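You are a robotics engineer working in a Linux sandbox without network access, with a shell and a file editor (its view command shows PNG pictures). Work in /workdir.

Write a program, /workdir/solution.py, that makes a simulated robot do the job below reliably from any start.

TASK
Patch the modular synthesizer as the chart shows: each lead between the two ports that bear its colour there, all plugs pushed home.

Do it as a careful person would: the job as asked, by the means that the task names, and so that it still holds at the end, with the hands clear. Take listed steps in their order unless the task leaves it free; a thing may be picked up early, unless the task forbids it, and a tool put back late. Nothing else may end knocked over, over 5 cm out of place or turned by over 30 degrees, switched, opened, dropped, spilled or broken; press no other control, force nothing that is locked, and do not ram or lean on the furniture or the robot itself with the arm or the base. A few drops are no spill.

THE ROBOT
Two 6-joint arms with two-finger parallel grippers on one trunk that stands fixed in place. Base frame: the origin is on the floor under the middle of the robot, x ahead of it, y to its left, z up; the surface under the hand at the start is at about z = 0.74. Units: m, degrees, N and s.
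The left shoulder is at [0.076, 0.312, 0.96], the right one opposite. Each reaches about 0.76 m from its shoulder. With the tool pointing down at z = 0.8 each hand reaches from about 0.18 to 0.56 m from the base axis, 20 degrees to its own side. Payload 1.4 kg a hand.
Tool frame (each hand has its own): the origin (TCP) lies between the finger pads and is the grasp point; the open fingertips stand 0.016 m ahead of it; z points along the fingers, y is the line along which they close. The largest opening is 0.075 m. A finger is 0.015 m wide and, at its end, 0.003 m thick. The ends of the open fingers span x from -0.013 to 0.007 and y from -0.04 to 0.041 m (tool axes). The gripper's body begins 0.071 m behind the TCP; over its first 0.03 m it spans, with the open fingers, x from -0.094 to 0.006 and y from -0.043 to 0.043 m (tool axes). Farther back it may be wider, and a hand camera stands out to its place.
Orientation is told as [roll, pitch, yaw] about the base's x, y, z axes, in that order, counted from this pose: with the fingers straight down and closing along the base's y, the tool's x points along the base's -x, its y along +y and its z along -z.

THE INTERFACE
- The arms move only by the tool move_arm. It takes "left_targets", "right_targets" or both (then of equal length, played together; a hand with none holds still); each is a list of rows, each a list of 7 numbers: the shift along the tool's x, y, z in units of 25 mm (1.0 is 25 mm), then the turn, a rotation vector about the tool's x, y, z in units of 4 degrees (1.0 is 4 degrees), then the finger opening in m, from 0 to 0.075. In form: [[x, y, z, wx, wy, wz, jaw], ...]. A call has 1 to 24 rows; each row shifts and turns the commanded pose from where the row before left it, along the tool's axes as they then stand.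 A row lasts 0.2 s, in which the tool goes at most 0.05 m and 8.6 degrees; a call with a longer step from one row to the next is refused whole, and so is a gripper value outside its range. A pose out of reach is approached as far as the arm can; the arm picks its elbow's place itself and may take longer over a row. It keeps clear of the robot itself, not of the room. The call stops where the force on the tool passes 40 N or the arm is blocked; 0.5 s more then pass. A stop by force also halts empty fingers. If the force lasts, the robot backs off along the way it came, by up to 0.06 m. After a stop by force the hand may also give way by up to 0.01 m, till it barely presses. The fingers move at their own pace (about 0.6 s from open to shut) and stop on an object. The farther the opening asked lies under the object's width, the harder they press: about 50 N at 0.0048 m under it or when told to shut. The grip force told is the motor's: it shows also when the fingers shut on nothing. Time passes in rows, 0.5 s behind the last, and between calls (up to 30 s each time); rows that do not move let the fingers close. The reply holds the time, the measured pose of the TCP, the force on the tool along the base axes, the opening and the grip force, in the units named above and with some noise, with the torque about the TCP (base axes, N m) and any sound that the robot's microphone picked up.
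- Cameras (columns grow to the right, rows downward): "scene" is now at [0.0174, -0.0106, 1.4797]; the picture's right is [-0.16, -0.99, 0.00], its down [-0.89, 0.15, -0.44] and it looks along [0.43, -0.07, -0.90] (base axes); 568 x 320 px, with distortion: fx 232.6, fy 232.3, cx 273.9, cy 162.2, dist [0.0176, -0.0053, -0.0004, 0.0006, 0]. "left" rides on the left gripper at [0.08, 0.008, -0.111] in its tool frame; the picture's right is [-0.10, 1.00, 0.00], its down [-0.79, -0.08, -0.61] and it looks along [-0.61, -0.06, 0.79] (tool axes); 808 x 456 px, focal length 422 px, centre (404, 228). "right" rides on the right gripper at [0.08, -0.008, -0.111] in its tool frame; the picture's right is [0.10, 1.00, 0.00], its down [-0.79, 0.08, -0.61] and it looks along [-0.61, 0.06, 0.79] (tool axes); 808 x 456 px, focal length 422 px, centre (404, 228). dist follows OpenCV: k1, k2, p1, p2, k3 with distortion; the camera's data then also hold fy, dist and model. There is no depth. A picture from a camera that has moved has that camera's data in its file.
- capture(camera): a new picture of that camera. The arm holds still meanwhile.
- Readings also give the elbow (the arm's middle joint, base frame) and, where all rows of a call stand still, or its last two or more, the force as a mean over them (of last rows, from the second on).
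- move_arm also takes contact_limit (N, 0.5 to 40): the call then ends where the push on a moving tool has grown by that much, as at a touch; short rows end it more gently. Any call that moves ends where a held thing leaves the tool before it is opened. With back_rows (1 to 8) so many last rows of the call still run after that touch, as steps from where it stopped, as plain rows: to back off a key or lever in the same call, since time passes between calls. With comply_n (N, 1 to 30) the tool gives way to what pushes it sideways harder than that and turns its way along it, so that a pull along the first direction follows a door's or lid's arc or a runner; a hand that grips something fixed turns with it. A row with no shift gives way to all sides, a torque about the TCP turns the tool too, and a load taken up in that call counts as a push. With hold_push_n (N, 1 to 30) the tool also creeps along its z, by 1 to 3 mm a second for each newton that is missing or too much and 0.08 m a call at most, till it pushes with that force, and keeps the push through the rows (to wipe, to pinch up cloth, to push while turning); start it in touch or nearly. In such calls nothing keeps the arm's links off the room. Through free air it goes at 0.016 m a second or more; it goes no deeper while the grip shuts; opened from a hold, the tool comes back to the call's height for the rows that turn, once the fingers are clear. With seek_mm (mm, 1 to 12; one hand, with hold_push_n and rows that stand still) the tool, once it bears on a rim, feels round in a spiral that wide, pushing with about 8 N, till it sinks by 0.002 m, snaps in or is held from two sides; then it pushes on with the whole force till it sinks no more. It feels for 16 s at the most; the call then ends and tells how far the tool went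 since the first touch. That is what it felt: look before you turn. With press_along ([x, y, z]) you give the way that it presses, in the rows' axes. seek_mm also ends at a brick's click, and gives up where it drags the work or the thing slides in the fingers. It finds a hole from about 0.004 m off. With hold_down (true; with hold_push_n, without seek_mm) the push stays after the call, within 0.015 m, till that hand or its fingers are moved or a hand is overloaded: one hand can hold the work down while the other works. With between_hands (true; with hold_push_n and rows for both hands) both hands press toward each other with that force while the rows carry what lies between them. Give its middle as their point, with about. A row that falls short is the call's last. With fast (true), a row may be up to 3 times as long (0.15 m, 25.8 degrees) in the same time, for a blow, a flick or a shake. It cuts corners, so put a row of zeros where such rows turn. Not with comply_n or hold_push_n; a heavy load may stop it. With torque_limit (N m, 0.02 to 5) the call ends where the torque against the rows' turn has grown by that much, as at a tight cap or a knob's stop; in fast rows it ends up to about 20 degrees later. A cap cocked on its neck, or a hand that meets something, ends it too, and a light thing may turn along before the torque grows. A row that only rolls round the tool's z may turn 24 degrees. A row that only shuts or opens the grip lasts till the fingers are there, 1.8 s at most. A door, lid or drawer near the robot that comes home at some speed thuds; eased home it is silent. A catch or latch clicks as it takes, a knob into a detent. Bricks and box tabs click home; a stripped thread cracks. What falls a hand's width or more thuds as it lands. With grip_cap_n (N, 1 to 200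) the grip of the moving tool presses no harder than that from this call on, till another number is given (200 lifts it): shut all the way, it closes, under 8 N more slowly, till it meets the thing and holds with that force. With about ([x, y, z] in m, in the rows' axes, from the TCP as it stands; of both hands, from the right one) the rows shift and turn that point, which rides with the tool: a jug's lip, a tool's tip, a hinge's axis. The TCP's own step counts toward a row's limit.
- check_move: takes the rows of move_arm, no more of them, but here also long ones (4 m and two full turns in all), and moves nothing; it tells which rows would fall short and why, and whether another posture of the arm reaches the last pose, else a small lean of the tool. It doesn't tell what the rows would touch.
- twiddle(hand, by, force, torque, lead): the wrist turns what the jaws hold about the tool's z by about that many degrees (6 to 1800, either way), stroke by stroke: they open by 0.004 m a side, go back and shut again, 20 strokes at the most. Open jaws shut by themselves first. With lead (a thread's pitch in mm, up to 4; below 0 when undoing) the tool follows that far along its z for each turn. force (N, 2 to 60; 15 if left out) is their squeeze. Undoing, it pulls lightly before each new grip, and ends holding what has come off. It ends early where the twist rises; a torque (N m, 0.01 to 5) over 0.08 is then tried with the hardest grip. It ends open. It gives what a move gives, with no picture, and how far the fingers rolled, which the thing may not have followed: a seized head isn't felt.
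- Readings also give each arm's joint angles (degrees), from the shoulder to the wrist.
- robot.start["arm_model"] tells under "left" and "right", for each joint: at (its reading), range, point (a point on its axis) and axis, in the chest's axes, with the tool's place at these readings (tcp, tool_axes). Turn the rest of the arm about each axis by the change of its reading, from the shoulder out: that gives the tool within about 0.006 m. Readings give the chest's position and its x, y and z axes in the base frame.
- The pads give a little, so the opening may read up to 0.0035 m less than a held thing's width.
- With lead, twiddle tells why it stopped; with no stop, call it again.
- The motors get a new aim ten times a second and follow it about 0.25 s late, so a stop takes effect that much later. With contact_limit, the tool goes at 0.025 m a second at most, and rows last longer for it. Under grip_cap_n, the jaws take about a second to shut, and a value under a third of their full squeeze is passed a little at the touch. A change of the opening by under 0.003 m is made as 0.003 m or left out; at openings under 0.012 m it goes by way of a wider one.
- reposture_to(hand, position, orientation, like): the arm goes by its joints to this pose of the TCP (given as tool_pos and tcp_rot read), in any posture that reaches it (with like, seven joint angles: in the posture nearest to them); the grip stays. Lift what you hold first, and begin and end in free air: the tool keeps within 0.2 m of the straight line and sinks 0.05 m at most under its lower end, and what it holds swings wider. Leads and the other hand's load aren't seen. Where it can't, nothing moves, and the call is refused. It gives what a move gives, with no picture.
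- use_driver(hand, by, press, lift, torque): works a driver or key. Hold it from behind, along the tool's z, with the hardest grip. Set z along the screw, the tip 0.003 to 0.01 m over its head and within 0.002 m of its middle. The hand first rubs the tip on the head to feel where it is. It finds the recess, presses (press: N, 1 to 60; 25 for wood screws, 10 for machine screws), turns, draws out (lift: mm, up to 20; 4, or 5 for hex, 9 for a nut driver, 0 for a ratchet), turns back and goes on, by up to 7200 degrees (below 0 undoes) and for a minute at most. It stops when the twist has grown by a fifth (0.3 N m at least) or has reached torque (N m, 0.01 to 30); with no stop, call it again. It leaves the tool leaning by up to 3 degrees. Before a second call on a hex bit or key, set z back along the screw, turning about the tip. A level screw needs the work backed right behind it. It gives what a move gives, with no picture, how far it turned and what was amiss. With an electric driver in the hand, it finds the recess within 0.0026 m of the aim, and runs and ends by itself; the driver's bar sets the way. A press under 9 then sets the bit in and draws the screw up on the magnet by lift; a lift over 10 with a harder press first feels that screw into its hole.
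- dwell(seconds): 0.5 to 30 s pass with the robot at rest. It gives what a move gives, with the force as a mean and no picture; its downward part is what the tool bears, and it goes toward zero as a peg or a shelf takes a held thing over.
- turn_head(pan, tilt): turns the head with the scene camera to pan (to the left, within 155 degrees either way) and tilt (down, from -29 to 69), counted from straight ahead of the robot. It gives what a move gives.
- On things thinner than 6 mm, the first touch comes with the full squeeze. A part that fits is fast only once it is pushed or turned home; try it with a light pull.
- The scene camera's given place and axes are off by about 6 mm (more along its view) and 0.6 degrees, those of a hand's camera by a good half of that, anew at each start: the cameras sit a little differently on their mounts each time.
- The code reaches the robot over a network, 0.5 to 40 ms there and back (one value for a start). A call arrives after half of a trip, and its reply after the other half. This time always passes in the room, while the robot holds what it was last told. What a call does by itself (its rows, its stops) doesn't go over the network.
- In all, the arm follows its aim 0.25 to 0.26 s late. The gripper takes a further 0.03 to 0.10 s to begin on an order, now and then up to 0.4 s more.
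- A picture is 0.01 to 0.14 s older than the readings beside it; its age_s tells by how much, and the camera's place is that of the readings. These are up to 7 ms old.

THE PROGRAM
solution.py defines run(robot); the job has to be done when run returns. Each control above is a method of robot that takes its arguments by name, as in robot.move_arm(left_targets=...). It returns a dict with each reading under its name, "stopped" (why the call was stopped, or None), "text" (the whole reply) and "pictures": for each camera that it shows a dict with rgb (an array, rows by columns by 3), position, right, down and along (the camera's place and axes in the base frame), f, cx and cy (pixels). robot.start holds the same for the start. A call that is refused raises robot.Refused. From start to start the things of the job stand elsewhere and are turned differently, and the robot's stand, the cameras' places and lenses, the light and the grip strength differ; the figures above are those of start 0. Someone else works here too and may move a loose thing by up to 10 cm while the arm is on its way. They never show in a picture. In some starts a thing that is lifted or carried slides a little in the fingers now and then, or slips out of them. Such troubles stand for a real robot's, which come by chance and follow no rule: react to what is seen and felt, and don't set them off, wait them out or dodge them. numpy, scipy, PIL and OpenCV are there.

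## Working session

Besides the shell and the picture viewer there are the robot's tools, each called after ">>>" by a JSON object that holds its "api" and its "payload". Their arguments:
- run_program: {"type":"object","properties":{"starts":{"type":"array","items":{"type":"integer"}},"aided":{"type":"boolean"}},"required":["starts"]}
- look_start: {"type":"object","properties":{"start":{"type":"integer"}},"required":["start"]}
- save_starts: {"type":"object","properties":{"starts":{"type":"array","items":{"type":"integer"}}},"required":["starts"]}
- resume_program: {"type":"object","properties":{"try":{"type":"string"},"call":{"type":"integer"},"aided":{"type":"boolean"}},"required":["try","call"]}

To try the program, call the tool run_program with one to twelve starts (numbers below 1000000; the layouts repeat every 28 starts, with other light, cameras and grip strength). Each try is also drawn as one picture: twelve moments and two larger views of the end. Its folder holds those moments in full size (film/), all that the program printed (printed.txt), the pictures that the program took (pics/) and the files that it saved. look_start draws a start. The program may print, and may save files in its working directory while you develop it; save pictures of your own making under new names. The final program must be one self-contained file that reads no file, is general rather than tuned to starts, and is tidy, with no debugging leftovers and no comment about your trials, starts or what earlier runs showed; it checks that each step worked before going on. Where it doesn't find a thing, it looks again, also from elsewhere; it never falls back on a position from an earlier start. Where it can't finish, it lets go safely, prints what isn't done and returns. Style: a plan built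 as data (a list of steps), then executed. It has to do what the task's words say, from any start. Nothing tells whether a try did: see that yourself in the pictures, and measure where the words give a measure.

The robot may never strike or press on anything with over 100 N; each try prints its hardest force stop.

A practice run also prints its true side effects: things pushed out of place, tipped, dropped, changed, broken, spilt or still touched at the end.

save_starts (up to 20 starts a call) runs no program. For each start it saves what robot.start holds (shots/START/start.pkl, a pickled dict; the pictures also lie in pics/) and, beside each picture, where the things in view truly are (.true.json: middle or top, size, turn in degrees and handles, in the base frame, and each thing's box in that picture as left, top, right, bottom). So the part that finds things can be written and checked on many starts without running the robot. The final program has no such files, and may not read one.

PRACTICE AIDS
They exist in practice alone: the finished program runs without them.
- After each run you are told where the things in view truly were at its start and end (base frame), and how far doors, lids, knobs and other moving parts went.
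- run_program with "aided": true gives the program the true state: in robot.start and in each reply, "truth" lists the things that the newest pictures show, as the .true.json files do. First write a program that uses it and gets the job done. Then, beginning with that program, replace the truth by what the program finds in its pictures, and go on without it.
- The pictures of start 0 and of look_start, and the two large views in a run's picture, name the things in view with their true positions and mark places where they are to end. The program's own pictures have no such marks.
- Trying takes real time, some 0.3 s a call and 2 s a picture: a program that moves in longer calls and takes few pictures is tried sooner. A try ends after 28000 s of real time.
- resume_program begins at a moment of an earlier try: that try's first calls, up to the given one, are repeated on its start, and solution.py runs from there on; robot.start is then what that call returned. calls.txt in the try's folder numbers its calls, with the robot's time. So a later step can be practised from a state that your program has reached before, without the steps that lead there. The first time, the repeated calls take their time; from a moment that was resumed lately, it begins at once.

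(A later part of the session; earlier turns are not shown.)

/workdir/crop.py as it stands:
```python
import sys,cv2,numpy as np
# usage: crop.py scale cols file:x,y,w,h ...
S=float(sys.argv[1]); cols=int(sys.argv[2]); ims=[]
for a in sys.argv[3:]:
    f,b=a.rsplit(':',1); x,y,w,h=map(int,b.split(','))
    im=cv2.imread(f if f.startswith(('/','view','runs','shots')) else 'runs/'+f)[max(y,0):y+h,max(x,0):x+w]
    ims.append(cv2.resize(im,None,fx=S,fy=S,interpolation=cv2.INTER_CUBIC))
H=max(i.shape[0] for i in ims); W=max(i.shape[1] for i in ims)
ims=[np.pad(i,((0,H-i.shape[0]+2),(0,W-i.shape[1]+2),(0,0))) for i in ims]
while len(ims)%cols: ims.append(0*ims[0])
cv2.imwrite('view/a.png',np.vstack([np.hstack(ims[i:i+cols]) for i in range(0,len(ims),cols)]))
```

```bash
cd /workdir && grep -v "^#.*capture" runs/020_start0/log.txt | cut -c1-200; python crop.py 1.3 8 $(for f in runs/020_start0/pics/*.png; do echo $f:340,90,140,180; done)
```

```text
#104 move_arm right t=102.3 1 {'grip_cap_n': 200} [0.3305, -0.0062, 1.0305] F [-0.3, -0.4, -1.8] w 0.0095 48.7  
#105 dwell right t=103.3 0 {'seconds': 0.5} [0.3305, -0.0062, 1.0305] F [-1.6, -0.6, -0.4] w 0.0095 48.4  
#106 move_arm right t=104.5 1 {'grip_cap_n': 3} [0.3313, -0.0061, 1.0313] F [-1.7, -0.5, -1.8] w 0.0104 6.1  
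#107 move_arm right t=105.7 3  [0.331, -0.0098, 1.031] F [3.3, 1.7, 0.4] w 0.0104 6.3  
   > [([0.329, 0.002, 1.015], 11, -36.0), ([0.309, -0.008, 1.002], 69, 95.0)]
#109 move_arm right t=106.8 3  [0.3309, -0.0149, 1.0312] F [-1.1, 1.0, -0.6] w 0.0104 6.5  
   > [([0.329, -0.003, 1.016], 11, -36.0), ([0.308, -0.01, 1.002], 69, 95.0)]
#111 move_arm right t=108.0 3  [0.3295, -0.0181, 1.0309] F [2.2, 3.0, 0.5] w 0.0104 7.0  
   > [([0.327, -0.006, 1.016], 10, -35.0), ([0.307, -0.011, 1.002], 68, 94.0)]
#113 move_arm right t=109.7 3  [0.3303, -0.0223, 1.0295] F [3.1, 2.2, 0.7] w 0.0107 4.7  
   > [([0.328, -0.009, 1.015], 11, -31.0), ([0.307, -0.012, 1.003], 68, 94.0)]
#115 move_arm right t=110.6 2  [0.33, -0.0255, 1.0294] F [4.0, 3.3, 1.8] w 0.0107 5.4  
   > [([0.328, -0.011, 1.014], 16, -28.0), ([0.307, -0.012, 1.003], 68, 94.0)]
#117 move_arm right t=111.5 2  [0.3304, -0.0284, 1.0291] F [3.5, 3.0, 1.4] w 0.0107 5.6  
   > [([0.328, -0.013, 1.015], 20, -27.0), ([0.307, -0.012, 1.003], 68, 94.0)]
#119 move_arm right t=112.3 1 {'grip_cap_n': 200} [0.3304, -0.0284, 1.0291] F [1.4, 3.1, 0.1] w 0.0097 50.4  
#121 move_arm right t=113.8 5  [0.3283, -0.019, 1.0277] F [-1.8, -1.6, -0.7] w 0.0097 50.3  
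   > [([0.328, -0.006, 1.013], 19, -27.0), ([0.308, -0.01, 1.003], 69, 94.0)]
#123 move_arm left t=114.6 1 {'grip_cap_n': 5} [0.2896, -0.0011, 1.0277] F [-1.2, 0.9, -0.3] w 0.0103 9.1  
#124 move_arm left t=115.7 3  [0.2902, 0.0018, 1.0222] F [-1.1, 1.3, 1.7] w 0.0103 8.9  
   > [([0.328, -0.005, 1.013], 19, -27.0), ([0.309, -0.006, 0.998], 69, 95.0)]
#126 move_arm left t=116.9 3  [0.2902, 0.0065, 1.0211] F [0.4, -3.5, -0.5] w 0.0103 8.5  
   > [([0.328, -0.005, 1.013], 19, -27.0), ([0.309, -0.002, 0.997], 69, 95.0)]
#128 move_arm left t=118.0 3  [0.2898, 0.0104, 1.0215] F [1.1, -4.3, -1.2] w 0.0103 8.9  
   > [([0.328, -0.002, 1.015], 20, -26.0), ([0.308, 0.001, 0.997], 68, 94.0)]
#130 move_arm left t=119.2 3  [0.2943, 0.0175, 1.0222] F [0.4, -3.1, 0.3] w 0.0103 8.8  
   > [([0.329, -0.002, 1.015], 19, -26.0), ([0.313, 0.009, 0.998], 69, 95.0)]
#132 move_arm left t=120.2 2  [0.2946, 0.0205, 1.0234] F [0.9, -3.0, -0.3] w 0.0103 8.7  
   > [([0.329, -0.002, 1.015], 19, -26.0), ([0.313, 0.012, 0.999], 69, 95.0)]
#134 move_arm left t=121.2 2  [0.2945, 0.024, 1.0227] F [0.3, -2.2, 0.4] w 0.0103 8.7  
   > [([0.329, -0.002, 1.014], 19, -27.0), ([0.313, 0.015, 0.998], 69, 95.0)]
#136 move_arm left t=122.0 1 {'grip_cap_n': 200} [0.294, 0.0239, 1.0228] F [0.1, 1.0, -1.4] w 0.0095 50.1  
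#138 move_arm left t=123.5 5  [0.2933, 0.0115, 1.0189] F [-0.4, 2.2, -0.2] w 0.0095 50.2  
   > [([0.33, -0.004, 1.013], 19, -27.0), ([0.313, 0.004, 0.994], 69, 95.0)]
```

View /workdir/view/a.png

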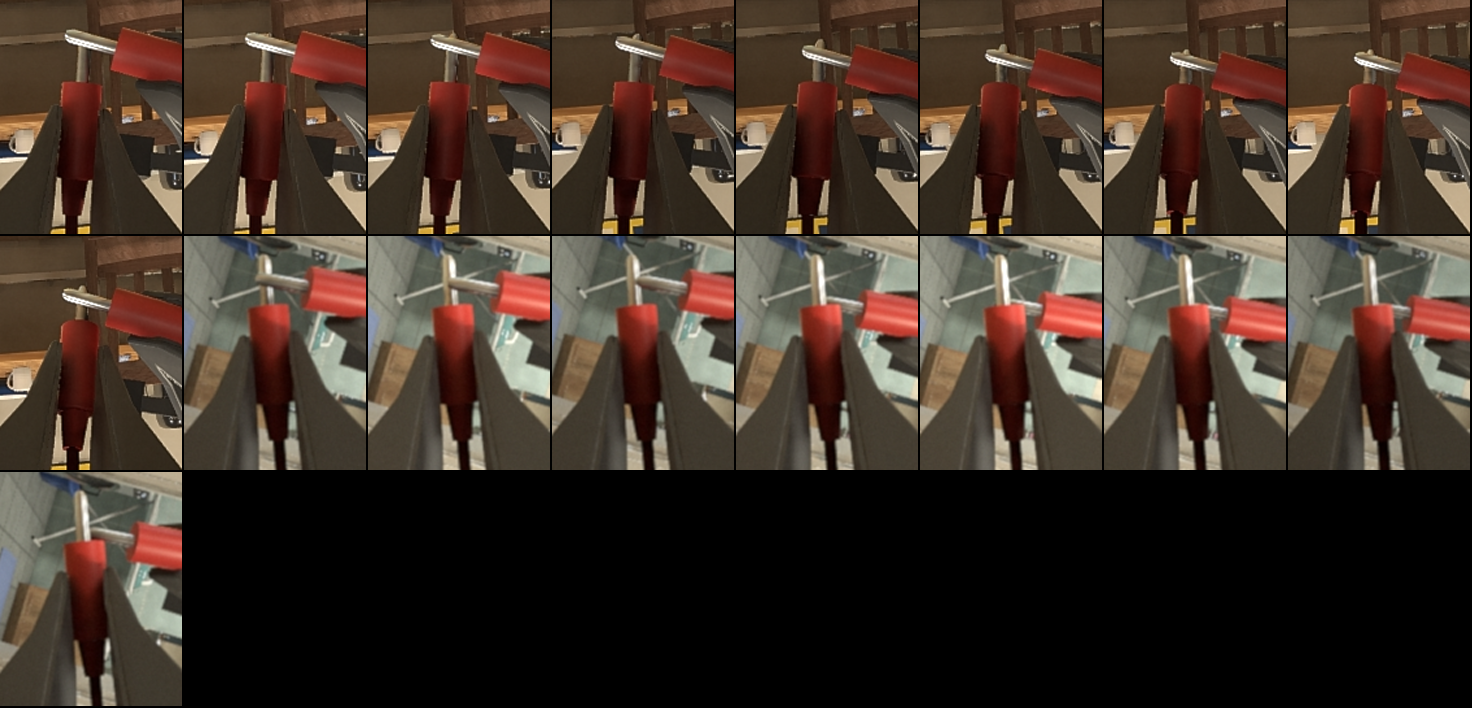

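```bash
cd /workdir && ls && wc -l src/*.py common.py dev.py && cat src/a_geom.py src/b_panel.py
```

```text
base.py
cal0.pkl
cal1.pkl
cal2.pkl
common.py
crop.py
dev.py
exp1.py
exp2.py
exp3.py
exp4.py
exp5.py
exp6.py
exp7.py
kin.py
last.py
lib.py
mk.sh
mont.py
panels.pkl
pics
runs
shots
solution.py
src
start0
t1.py
t10.py
t11.py
t12.py
t13.py
t14.py
t15.py
t16.py
t2.py
t3.py
t4.py
t5.py
t6.py
t7.py
t8.py
t9.py
view
  133 src/a_geom.py
  124 src/b_panel.py
  170 src/c_arm.py
  172 src/d_plug.py
  154 src/e_rig.py
   98 common.py
   38 dev.py
  889 total
import numpy as np
import cv2
from scipy.optimize import least_squares
from scipy.spatial.transform import Rotation

cv2.setNumThreads(1)

HANDS = ('left', 'right')
UP = np.array([0.0, 0.0, 1.0])


# ---------------------------------------------------------------- geometry

def unit(v):
    return np.asarray(v, float) / max(np.linalg.norm(v), 1e-12)


def turn(rotvec):
    return cv2.Rodrigues(np.asarray(rotvec, float))[0]


def rotvec(R):
    return Rotation.from_matrix(R).as_rotvec()


def frame(R=None, p=(0, 0, 0)):
    T = np.eye(4)
    T[:3, :3] = np.eye(3) if R is None else R
    T[:3, 3] = p
    return T


def inverse(T):
    return frame(T[:3, :3].T, -T[:3, :3].T @ T[:3, 3])


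def apply(T, points):
    return np.asarray(points, float) @ T[:3, :3].T + T[:3, 3]


def nudge(x):
    """The small motion given by a shift and a rotation vector."""
    return frame(turn(x[3:6]), x[:3])


def gap(A, B):
    """Distance (m) and angle (degrees) between two poses."""
    return (np.linalg.norm(A[:3, 3] - B[:3, 3]),
            np.degrees(np.linalg.norm(rotvec(A[:3, :3].T @ B[:3, :3]))))


def tool_axes(roll, pitch, yaw):
    angles = Rotation.from_euler('xyz', [roll, pitch, yaw], degrees=True)
    return angles.as_matrix() @ np.diag([-1.0, 1.0, -1.0])


def tool_pose(reply, hand):
    return frame(tool_axes(*reply[hand + '_tcp_rot']), reply[hand + '_tool_pos'])


class View:
    """A picture with its camera; pose is the best estimate of where the camera truly was."""

    def __init__(self, picture):
        self.rgb = np.ascontiguousarray(picture['rgb'])
        self.gray = cv2.cvtColor(self.rgb, cv2.COLOR_RGB2GRAY).astype(np.float32)
        axes = np.array([picture['right'], picture['down'], picture['along']]).T
        self.told = frame(Rotation.from_matrix(axes).as_matrix(), picture['position'])
        self.pose = self.told.copy()
        self.f = np.array([picture['f'], picture.get('fy', picture['f'])], float)
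        self.c = np.array([picture['cx'], picture['cy']], float) - 0.5
        self.dist = np.array(picture['dist'], float) if 'dist' in picture else None
        self.size = np.array(self.gray.shape[::-1])
        self.cast, self.white, self.maps = np.array([0.03, 0.08], np.float32), 200.0, {}

    def pixels(self, local):
        """Pixels of points given in the camera's frame."""
        xy = local[..., :2] / np.maximum(local[..., 2:], 1e-3)
        if self.dist is not None:
            k1, k2, p1, p2, k3 = self.dist
            xy = np.clip(xy, -2, 2)
            x, y = xy[..., 0], xy[..., 1]
            r2 = x * x + y * y
            k = 1 + r2 * (k1 + r2 * (k2 + r2 * k3))
            xy = np.stack([x * k + 2 * p1 * x * y + p2 * (r2 + 2 * x * x),
                           y * k + p1 * (r2 + 2 * y * y) + 2 * p2 * x * y], -1)
        return xy * self.f + self.c

    def project(self, points):
        return self.pixels(apply(inverse(self.pose), points))

    def inside(self, uv, margin=0):
        return np.all((uv >= margin) & (uv <= self.size - 1 - margin), -1)

    def rays(self, uv):
        xy = (np.asarray(uv, float) - self.c) / self.f
        return np.concatenate([xy, np.ones_like(xy[..., :1])], -1) @ self.pose[:3, :3].T

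    def on_level(self, uv, z):
        rays = self.rays(uv)
        return self.pose[:3, 3] + rays * (z - self.pose[2, 3]) / rays[..., 2:]


def sample(image, uv):
    """Bilinear values of an image at pixel places of any shape."""
    flat = np.asarray(uv, np.float32).reshape(-1, 2)
    n = len(flat)
    grid = np.zeros((-(-n // 1024) * 1024, 2), np.float32)
    grid[:n] = flat
    out = cv2.remap(image, grid.reshape(-1, 1024, 2), None, cv2.INTER_LINEAR, borderMode=cv2.BORDER_REPLICATE)
    return out.reshape((-1,) + image.shape[2:])[:n].reshape(np.shape(uv)[:-1] + image.shape[2:])


class Sheet:
    """A raster on a plane: rows run along the plane's x, columns along its y."""

    def __init__(self, x0, x1, y0, y1, pitch):
        self.origin, self.pitch = np.array([x0, y0]), pitch
        x, y = np.meshgrid(np.arange(x0, x1, pitch), np.arange(y0, y1, pitch), indexing='ij')
        self.points = np.stack([x, y, 0 * x], -1).astype(np.float32)

    def index(self, xy):
        return np.round((np.asarray(xy)[..., :2] - self.origin) / self.pitch).astype(int)

    def place(self, index):
        return self.origin + np.asarray(index) * self.pitch

    def draw(self, view, image, plane_in_camera):
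        """The image as it falls on the plane, and where it does."""
        local = apply(plane_in_camera, self.points)
        uv = view.pixels(local).astype(np.float32)
        seen = view.inside(uv) & (local[..., 2] > 0.02)
        return cv2.remap(image, uv, None, cv2.INTER_LINEAR, borderMode=cv2.BORDER_REPLICATE), seen


# ---------------------------------------------------------------- the synthesizer's panel
# Panel frame: the origin is in the middle of the front row of ports, x to the back, y to the left.

TABLE_Z = 0.74
PANEL_Z = TABLE_Z + 0.048
PORT_PITCH, ROW_PITCH = 0.0304, 0.036
PORTS = {(row, col): np.array([row * ROW_PITCH, (4.5 - col) * PORT_PITCH, 0.0])
         for row in range(2) for col in range(10)}
MODULE_TINTS = np.array([(215, 208, 190), (235, 208, 110), (190, 208, 208), (200, 215, 155), (235, 190, 160)])


def panel_sketch(points):
    """The rough look of the synthesizer from above, at points of the panel frame."""
    x, y = points[..., 0], points[..., 1]
    rgb = np.empty(x.shape + (3,), np.float32)
    rgb[:] = (70, 55, 45)
    face = (x > -0.024) & (x < 0.104) & (abs(y) < 5 * PORT_PITCH)
    rgb[face] = MODULE_TINTS[np.clip((2.5 - y / (2 * PORT_PITCH)).astype(int), 0, 4)][face]
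    across = y % PORT_PITCH - PORT_PITCH / 2
    for row, radius in ((0, 0.0057), (ROW_PITCH, 0.0057), (0.075, 0.009)):
        rgb[face & (np.hypot(x - row, across) < radius)] = 55
    return rgb


def opponent(rgb):
    """Log brightness and two colour differences, which a colour cast only shifts."""
    r, g, b = np.moveaxis(np.log(rgb.astype(np.float32) + 12), -1, 0)
    return np.stack([(r + g + b) / 3, 3 * (r - g), 1.5 * (g - b)], -1)


def find_panel_roughly(view):
    """The best match of the sketch in a picture: (score, panel pose)."""
    sheet = Sheet(0.10, 0.65, -0.42, 0.42, 0.003)
    rgb, _ = sheet.draw(view, view.rgb, inverse(view.pose) @ frame(p=(0, 0, PANEL_Z)))
    look = cv2.GaussianBlur(opponent(rgb), (0, 0), 1.0)
    stamp = Sheet(-0.029, 0.109, -0.162, 0.162, sheet.pitch)
    sketch = cv2.GaussianBlur(opponent(panel_sketch(stamp.points)), (0, 0), 1.0)
    best = (-1.0, None)
    for yaw in np.radians(np.arange(-45, 46, 3)):
        spin = frame(turn(UP * yaw), (0.37, 0, 0)) @ frame(p=(-0.37, 0, 0))
        cells = (apply(spin, sheet.points)[..., :2] - sheet.origin) / sheet.pitch
        turned = cv2.remap(look, cells[..., ::-1].astype(np.float32), None, cv2.INTER_LINEAR,
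                           borderMode=cv2.BORDER_REPLICATE)
        _, score, _, (col, row) = cv2.minMaxLoc(cv2.matchTemplate(turned, sketch, cv2.TM_CCOEFF_NORMED))
        if score > best[0]:
            best = (score, spin @ frame(p=(*(sheet.place((row, col)) - stamp.origin), PANEL_Z)))
    return best


def peak(scores):
    """The highest score of a map and its place to a fraction of a cell; no score on the map's rim."""
    _, top, _, (col, row) = cv2.minMaxLoc(scores)
    if not (0 < row < scores.shape[0] - 1 and 0 < col < scores.shape[1] - 1):
        return 0.0, np.zeros(2)
    lines = scores[row - 1:row + 2, col], scores[row, col - 1:col + 2]
    return top, np.array([row, col]) + [(a - c) / min(2 * (a - 2 * b + c), -1e-6) for a, b, c in lines]


def fit_plane_pose(view, guess, points, uv):
    """The plane's pose in the camera from its points and their pixels, and which of them agree."""
    def misses(x, keep=slice(None)):
        return view.pixels(apply(guess @ nudge(x), points[keep])) - uv[keep]

    def solve(keep):
        return least_squares(lambda x: np.r_[misses(x, keep).ravel(), x[:3] * 30, x[3:] * 6], np.zeros(6),
                             loss='soft_l1', f_scale=0.4, x_scale=[0.01] * 3 + [0.05] * 3).x

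    keep = np.linalg.norm(misses(solve(slice(None))), axis=1) < 2.0
    if keep.sum() >= 4:
        x = solve(keep)
        return guess @ nudge(x), np.linalg.norm(misses(x), axis=1) < 1.2
    return guess, keep


class Panel:
    """Follows the panel in the hand cameras' pictures, by its ports and by the print learnt from a clear view."""

    def __init__(self):
        self.sheet = Sheet(-0.055, 0.130, -0.185, 0.185, 0.0005)
        ring = np.min([np.hypot(*np.moveaxis(self.sheet.points[..., :2] - p[:2], -1, 0)) for p in PORTS.values()], 0)
        self.face = cv2.GaussianBlur(np.where(ring < 0.0057, 60, 200).astype(np.float32), (0, 0), 1.2)
        self.marks = [(p[:2], (0.008, 0.008)) for p in PORTS.values()]
        self.learnt = False

    def learn(self, view, in_camera):
        self.face = self.sheet.draw(view, view.gray, in_camera)[0]
        self.marks += [(p[:2] - (0.0125, 0), (0.005, 0.013)) for p in PORTS.values()]
        self.marks += [(np.array([0.095, p[1]]), (0.005, 0.012)) for p in PORTS.values() if p[0] == 0]
        self.marks += [(np.array([-0.022, k * 2 * PORT_PITCH + PORT_PITCH]), (0.005, 0.011)) for k in range(-2, 2)]
        self.learnt = True

    def match(self, view, in_camera, reach):
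        """Marks found within reach of where they are expected: their places and their shifts on the plane."""
        gray, seen = self.sheet.draw(view, view.gray, in_camera)
        margin = int(reach / self.sheet.pitch)
        places, shifts = [], []
        for centre, half in self.marks:
            (r0, c0), (r1, c1) = self.sheet.index(centre - half), self.sheet.index(centre + half) + 1
            if not seen[r0:r1, c0:c1].all():
                continue
            window = gray[r0 - margin:r1 + margin, c0 - margin:c1 + margin]
            score, at = peak(cv2.matchTemplate(window, self.face[r0:r1, c0:c1], cv2.TM_CCOEFF_NORMED))
            if score > (0.7 if self.learnt else 0.55):
                places.append([*centre, 0])
                shifts.append([*((at - margin) * self.sheet.pitch), 0])
        return np.array(places).reshape(-1, 3), np.array(shifts).reshape(-1, 3)

    def locate(self, view, guess, reaches=(0.014, 0.003)):
        """The panel's pose in the camera, the marks that bear it out and their pixels; or None."""
        for reach in reaches:
            places, shifts = self.match(view, guess, reach)
            if len(places) < 7:
                return None
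            apart = np.linalg.norm(shifts[:, None] - shifts[None], axis=2)
            alike = apart < 0.002 + 0.08 * np.linalg.norm(places[:, None] - places[None], axis=2)
            keep = alike.mean(1) > 0.6 * alike.mean(1).max()
            places, shifts = places[keep], shifts[keep]
            uv = view.pixels(apply(guess, places + shifts))
            guess, agree = fit_plane_pose(view, guess, places, uv)
            if agree.sum() < 7:
                return None
        return guess, places[agree], uv[agree]
```

```bash
cd /workdir && cat src/c_arm.py src/e_rig.py
```

```text
# ---------------------------------------------------------------- the arms' true geometry

FINGER_TIP = np.array([0.006, 0.0013, 0.016])      # the corner that the camera sees, beyond half the opening
LINK_MASSES = (1.0, 1.0, 0.45, 0.4, 0.9)
SAG_PER_NM = np.radians([0, 0.05, 0.05, 0.3, 0.6, 0])


class Linkage:
    """One arm's joints. The true angles differ from the read ones by offsets and by sag."""

    def __init__(self, start, hand):
        model = start['arm_model'][hand]
        chest = frame(np.array(start['chest axes']).T, start['chest position'])
        self.used = [i for i, axis in enumerate(model['axis']) if np.linalg.norm(axis) > 0.5]
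        self.rest = np.radians(model['at'])[self.used]
        self.limits = np.radians(model['range'])[self.used]
        self.pivots = apply(chest, np.array(model['point'])[self.used])
        self.axes = np.array([unit(chest[:3, :3] @ model['axis'][i]) for i in self.used])
        axes = Rotation.from_matrix(np.array(model['tool_axes']).T).as_matrix()
        self.tool = chest @ frame(axes, model['tcp'])
        self.camera = inverse(tool_pose(start, hand)) @ View(start['pictures'][hand]).told
        self.offsets, self.mount, self.base = np.zeros((3, 6))

    def seat(self):
        """How the whole arm truly stands off its told place."""
        return frame(p=self.pivots[0]) @ nudge(self.base) @ frame(p=-self.pivots[0])

    def chain(self, q, seat=np.eye(4)):
        R, t, pivots, axes = seat[:3, :3], seat[:3, 3], [], []
        for pivot, axis, angle in zip(self.pivots, self.axes, q - self.rest):
            pivots.append(R @ pivot + t)
            axes.append(R @ axis)
            R = R @ turn(axis * angle)
            t = pivots[-1] - R @ pivot
        return frame(R, t) @ self.tool, np.array(pivots), np.array(axes)

    def sag(self, q):
        tool, pivots, axes = self.chain(q)
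        centres = np.array([(pivots[1] + pivots[2]) / 2, (pivots[2] + pivots[3]) / 2, pivots[3], pivots[4],
                            apply(tool, (-0.04, 0, -0.1))])
        weights = np.outer(LINK_MASSES, -9.8 * UP)
        borne = np.array([2, 3, 3, 4, 6])[None] > np.arange(6)[:, None]
        moments = np.cross(centres[None] - pivots[:, None], weights[None]) * borne[..., None]
        return SAG_PER_NM * np.einsum('jmk,jk->j', moments, axes)

    def solve(self, pose, q):
        """Joint angles near q for a tool pose, whether or not they are in range; None if there are none."""
        for _ in range(40):
            tool, pivots, axes = self.chain(q)
            error = np.r_[pose[:3, 3] - tool[:3, 3], 0.2 * rotvec(pose[:3, :3] @ tool[:3, :3].T)]
            if np.abs(error).max() < 2e-5:
                return q
            J = np.vstack([np.cross(axes, tool[:3, 3] - pivots).T, 0.2 * axes.T])
            step = np.linalg.solve(J.T @ J + 1e-6 * np.eye(6), J.T @ error)
            q = np.clip(q + step * min(1, 0.5 / np.abs(step).max()), self.limits[:, 0] - 0.5, self.limits[:, 1] + 0.5)
        return None

    def angles_for(self, true_pose, q):
        """The angles that are read when the tool truly has this pose."""
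        pose = inverse(self.seat()) @ true_pose
        for seed in (q, *(np.r_[q[:5], roll] for roll in (0, -1.5, 1.5))):
            found = self.solve(pose, seed)
            if found is not None:
                return found - self.offsets - self.sag(found)
        return None

    def true_pose(self, q):
        return self.chain(q + self.offsets + self.sag(q), self.seat())[0]

    def camera_in_tool(self):
        return self.camera @ nudge(self.mount)

    def slack(self, q):
        """Degrees left to the nearest joint limit."""
        if q is None:
            return -90.0
        return np.degrees(np.minimum(q - self.limits[:, 0], self.limits[:, 1] - q).min())


def find_finger_tips(views, camera, opening):
    """The pixels of both open fingertips, from pictures of one hand with different backgrounds."""
    lightest = np.max([v.rgb.max(2) / np.percentile(v.gray, 80) for v in views], 0).astype(np.float32)
    tips = []
    for side in (-1, 1):
        corner = (FINGER_TIP + (0, opening / 2, 0)) * (1, side, 1)
        expected = views[0].pixels(apply(inverse(camera), corner))
        grid = np.stack(np.meshgrid(np.arange(-32, 32, 0.25), np.arange(-30, 55, 0.25)), -1) + expected
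        patch = sample(lightest, grid)
        dark = (patch < (np.percentile(patch[-60:], 15) + np.percentile(patch[:60], 30)) / 2).astype(np.uint8)
        _, labels = cv2.connectedComponents(dark)
        finger = labels == np.bincount(labels[-1], weights=dark[-1]).argmax()
        top = np.flatnonzero(finger.sum(1) >= 8)[0]
        cap = np.flatnonzero(finger[top + 10])
        if top < 4 or not 8 < len(cap) < 60:
            return None
        tips.append((corner, np.array([grid[0, cap, 0].mean(), grid[top, 0, 1]])))
    return tips


def twist_columns(points, pivots, axes):
    """How points move per radian about each axis: shape (points, 3, axes)."""
    return np.cross(axes[None], points[:, None] - pivots[None]).transpose(0, 2, 1)


def motion_columns(points, pose):
    """How points move with a small shift and turn along the axes of a pose: shape (points, 3, 6)."""
    shifts = np.broadcast_to(pose[:3, :3], (len(points), 3, 3))
    return np.concatenate([shifts, twist_columns(points, np.tile(pose[:3, 3], (3, 1)), pose[:3, :3].T)], 2)


class Calibration:
    """Fits the arms' joint offsets, seats and camera mounts, and the panel's pose, to all sightings of the panel."""
    ARM_SPREAD = np.r_[np.radians([0.4, 0.4, 0.4, 3, 3, 3]), [0.003] * 3, np.radians([0.3] * 3),
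                       [0.002] * 3, np.radians([0.6] * 3)]
    PANEL_SPREAD = np.r_[0.008, 0.008, 0.0005, np.radians([0.1, 0.1, 2])]

    def __init__(self, linkages):
        self.linkages = linkages
        self.sightings, self.tips = [], {hand: [] for hand in HANDS}
        self.rough, self.x = [], np.zeros(36)

    def place_panel(self, pose):
        """The panel stands at a new place, about here."""
        yaw = np.arctan2(pose[1, 0], pose[0, 0])
        self.rough.append(frame(turn(UP * yaw), (*pose[:2, 3], PANEL_Z)))
        self.x = np.r_[self.x, np.zeros(6)]

    def panel(self, k=-1):
        return self.rough[k] @ nudge(self.x[36:].reshape(-1, 6)[k])

    def add(self, hand, q, in_camera, places):
        values, vectors = np.linalg.eigh(np.cov(places[:, :2].T))
        spokes = np.c_[(vectors * np.sqrt(2 * np.abs(values))).T, [0, 0]]
        points = places.mean(0) + np.vstack([spokes, -spokes])
        self.sightings.append((hand, q + self.linkages[hand].sag(q), len(self.rough) - 1,
                               points, apply(in_camera, points)))

    def equations(self):
        """Weighted linear equations (A, b) for a correction of all unknowns."""
        for hand, q, k, points, seen in self.sightings:
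            link, first = self.linkages[hand], 18 * HANDS.index(hand)
            tool, pivots, axes = link.chain(q + link.offsets, link.seat())
            camera = tool @ link.camera_in_tool()
            seen, due = apply(camera, seen), apply(self.panel(k), points)
            A = np.zeros((len(points), 3, len(self.x)))
            A[..., first:first + 18] = np.concatenate([twist_columns(seen, pivots, axes), motion_columns(seen, camera),
                                                       motion_columns(seen, frame(p=link.pivots[0]))], 2)
            A[..., 36 + 6 * k:42 + 6 * k] = -motion_columns(due, self.panel(k))
            scale = np.hypot(0.001, np.std(due - seen))
            yield A.reshape(-1, len(self.x)) / scale, (due - seen).ravel() / scale
        for hand, tips in self.tips.items():
            camera, first = self.linkages[hand].camera_in_tool(), 18 * HANDS.index(hand) + 6
            for corner, ray in tips:
                local = apply(inverse(camera), corner)
                across = np.c_[np.eye(2), -ray] / 0.0002
                A = np.zeros((2, len(self.x)))
                A[:, first:first + 6] = across @ motion_columns(local[None], frame())[0]
                yield A, across @ local

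    def fit(self, rounds=3):
        weights = 1 / np.r_[self.ARM_SPREAD, self.ARM_SPREAD, np.tile(self.PANEL_SPREAD, len(self.rough))]
        for _ in range(rounds):
            As, bs = zip((np.diag(weights), -self.x * weights), *self.equations())
            A = np.vstack(As)
            self.x = self.x + np.linalg.solve(A.T @ A, A.T @ np.concatenate(bs))
            for hand, own in zip(HANDS, self.x[:36].reshape(2, 3, 6)):
                link = self.linkages[hand]
                link.offsets, link.mount, link.base = own


# ---------------------------------------------------------------- moving and looking

OPEN = 0.075


class Trouble(Exception):
    """A step did not work."""


class Hand:
    """One arm, moved and read in true poses."""

    def __init__(self, rig, name):
        self.rig, self.name = rig, name
        self.side = 1 if name == 'left' else -1
        self.link = Linkage(rig.robot.start, name)
        self.commanded = tool_pose(rig.reply, name)
        self.jaw = min(rig.reply[name + '_gripper_width'], OPEN)

    def read(self, what):
        return self.rig.reply[f'{self.name}_{what}']

    @property
    def q(self):
        rounded = np.radians(self.read('joint angles'))[self.link.used]
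        q = self.link.solve(tool_pose(self.rig.reply, self.name), rounded)
        return rounded if q is None else q

    @property
    def pose(self):
        return self.link.true_pose(self.q)

    @property
    def width(self):
        return self.read('gripper_width')

    def slack(self, pose):
        return self.link.slack(self.link.angles_for(pose, self.q))

    def as_read(self, pose):
        q = self.link.angles_for(pose, self.q)
        if self.link.slack(q) < 0:
            raise Trouble(f'a pose is out of the {self.name} arm\'s reach')
        return self.link.chain(q)[0]

    def rows_through(self, goals, step, spin, least=1):
        rows, here = [], self.commanded
        for goal in goals:
            distance, angle = gap(here, goal)
            n = max(least, int(np.ceil(max(distance / step, angle / spin))))
            shift, twist = (goal[:3, 3] - here[:3, 3]) / n, rotvec(here[:3, :3].T @ goal[:3, :3]) / n
            for k in range(n):
                axes = here[:3, :3] @ turn(twist * k)
                rows.append([float(v) for v in (*axes.T @ shift / 0.025, *np.degrees(twist) / 4, self.jaw)])
            here = goal
        return rows

    def send(self, rows, **options):
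        return self.rig.call('move_arm', **{self.name + '_targets': rows}, **options)

    def command(self, goals, step=0.03, spin=7.0, **options):
        """Moves the commanded pose through goals. Tells whether the way was free."""
        rows = self.rows_through(goals, step, spin)
        for first in range(0, len(rows), 24):
            if self.send(rows[first:first + 24], **options)['stopped']:
                self.resync()
                return False
        self.commanded = goals[-1]
        distance, angle = gap(self.commanded, tool_pose(self.rig.reply, self.name))
        if distance > 0.012 or angle > 4:
            self.resync()
            return False
        return True

    def resync(self):
        self.commanded = tool_pose(self.rig.reply, self.name)

    def go(self, *poses, jaw=None, **options):
        if jaw is not None:
            self.jaw = jaw
        return self.command([self.as_read(pose) for pose in poses], **options)

    def settle(self, pose, within=0.0007, tries=4):
        """Works the rest of the error out against the joints' friction."""
        goal = self.as_read(pose)
        for _ in range(tries):
            now = tool_pose(self.rig.reply, self.name)
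            error = goal[:3, 3] - now[:3, 3]
            LOG('   settle', np.round(error * 1000, 1), round(gap(goal, now)[1], 2))
            if np.linalg.norm(error) < within:
                break
            self.command([frame(self.commanded[:3, :3], self.commanded[:3, 3] + error)])

    def grip(self, jaw, **options):
        self.jaw = jaw
        self.send([[0, 0, 0, 0, 0, 0, jaw]], **options)

    def look(self):
        view = self.rig.picture(self.name)
        view.pose = self.pose @ self.link.camera_in_tool()
        return view


class Rig:
    """The robot, with what it has learnt about itself and about the panel."""

    def __init__(self, robot):
        self.robot, self.reply = robot, robot.start
        self.hands = {name: Hand(self, name) for name in HANDS}
        self.calibration = Calibration({name: hand.link for name, hand in self.hands.items()})
        self.panel = Panel()

    def call(self, control, **arguments):
        self.reply = getattr(self.robot, control)(**arguments)
        return self.reply

    def go(self, step=0.03, spin=7.0, **poses):
        """Moves both hands at once."""
        hands = [self.hands[name] for name in poses]
        goals = [hand.as_read(poses[hand.name]) for hand in hands]
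        spans = np.max([gap(hand.commanded, goal) for hand, goal in zip(hands, goals)], 0)
        n = int(np.ceil(max(spans / (step, spin)) + 1e-6))
        rows = [hand.rows_through([goal], step, spin, n) for hand, goal in zip(hands, goals)]
        for first in range(0, n, 24):
            self.call('move_arm', **{hand.name + '_targets': r[first:first + 24] for hand, r in zip(hands, rows)})
        for hand, goal in zip(hands, goals):
            hand.commanded = goal
            LOG('   arrived', hand.name, np.round(gap(goal, tool_pose(self.reply, hand.name)) * np.array([1000, 1]), 1))

    def picture(self, camera):
        return View(self.robot.capture(camera=camera)['pictures'][camera])

    def sight_panel(self, hand, view, guess=None):
        """Finds the panel in a hand's picture, learns from it, and sets the picture's pose by it."""
        guess = self.calibration.panel() if guess is None else guess
        found = self.panel.locate(view, inverse(view.pose) @ guess, (0.014, 0.006, 0.003))
        if found is None:
            return False
        in_camera, places, _ = found
        if not self.panel.learnt:
            self.panel.learn(view, in_camera)
        self.calibration.add(hand.name, hand.q, in_camera, places)
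        self.calibration.fit()
        view.pose = self.calibration.panel() @ inverse(in_camera)
        LOG('   panel', hand.name, len(places), np.round(gap(view.pose @ inverse(hand.link.camera_in_tool()), hand.pose) * np.array([1000, 1]), 1))
        return True


def looking_at(hand, point, distance, bearing, dip):
    """The tool pose whose camera sees the point, from a bearing and down by dip (degrees), clear of the fingers."""
    axes = turn(UP * np.radians(bearing)) @ tool_axes(0, dip - 64, 0)
    return frame(axes, point - axes @ (hand.link.camera[:3, 3] + distance * np.array([-0.44, 0, 0.90])))
```

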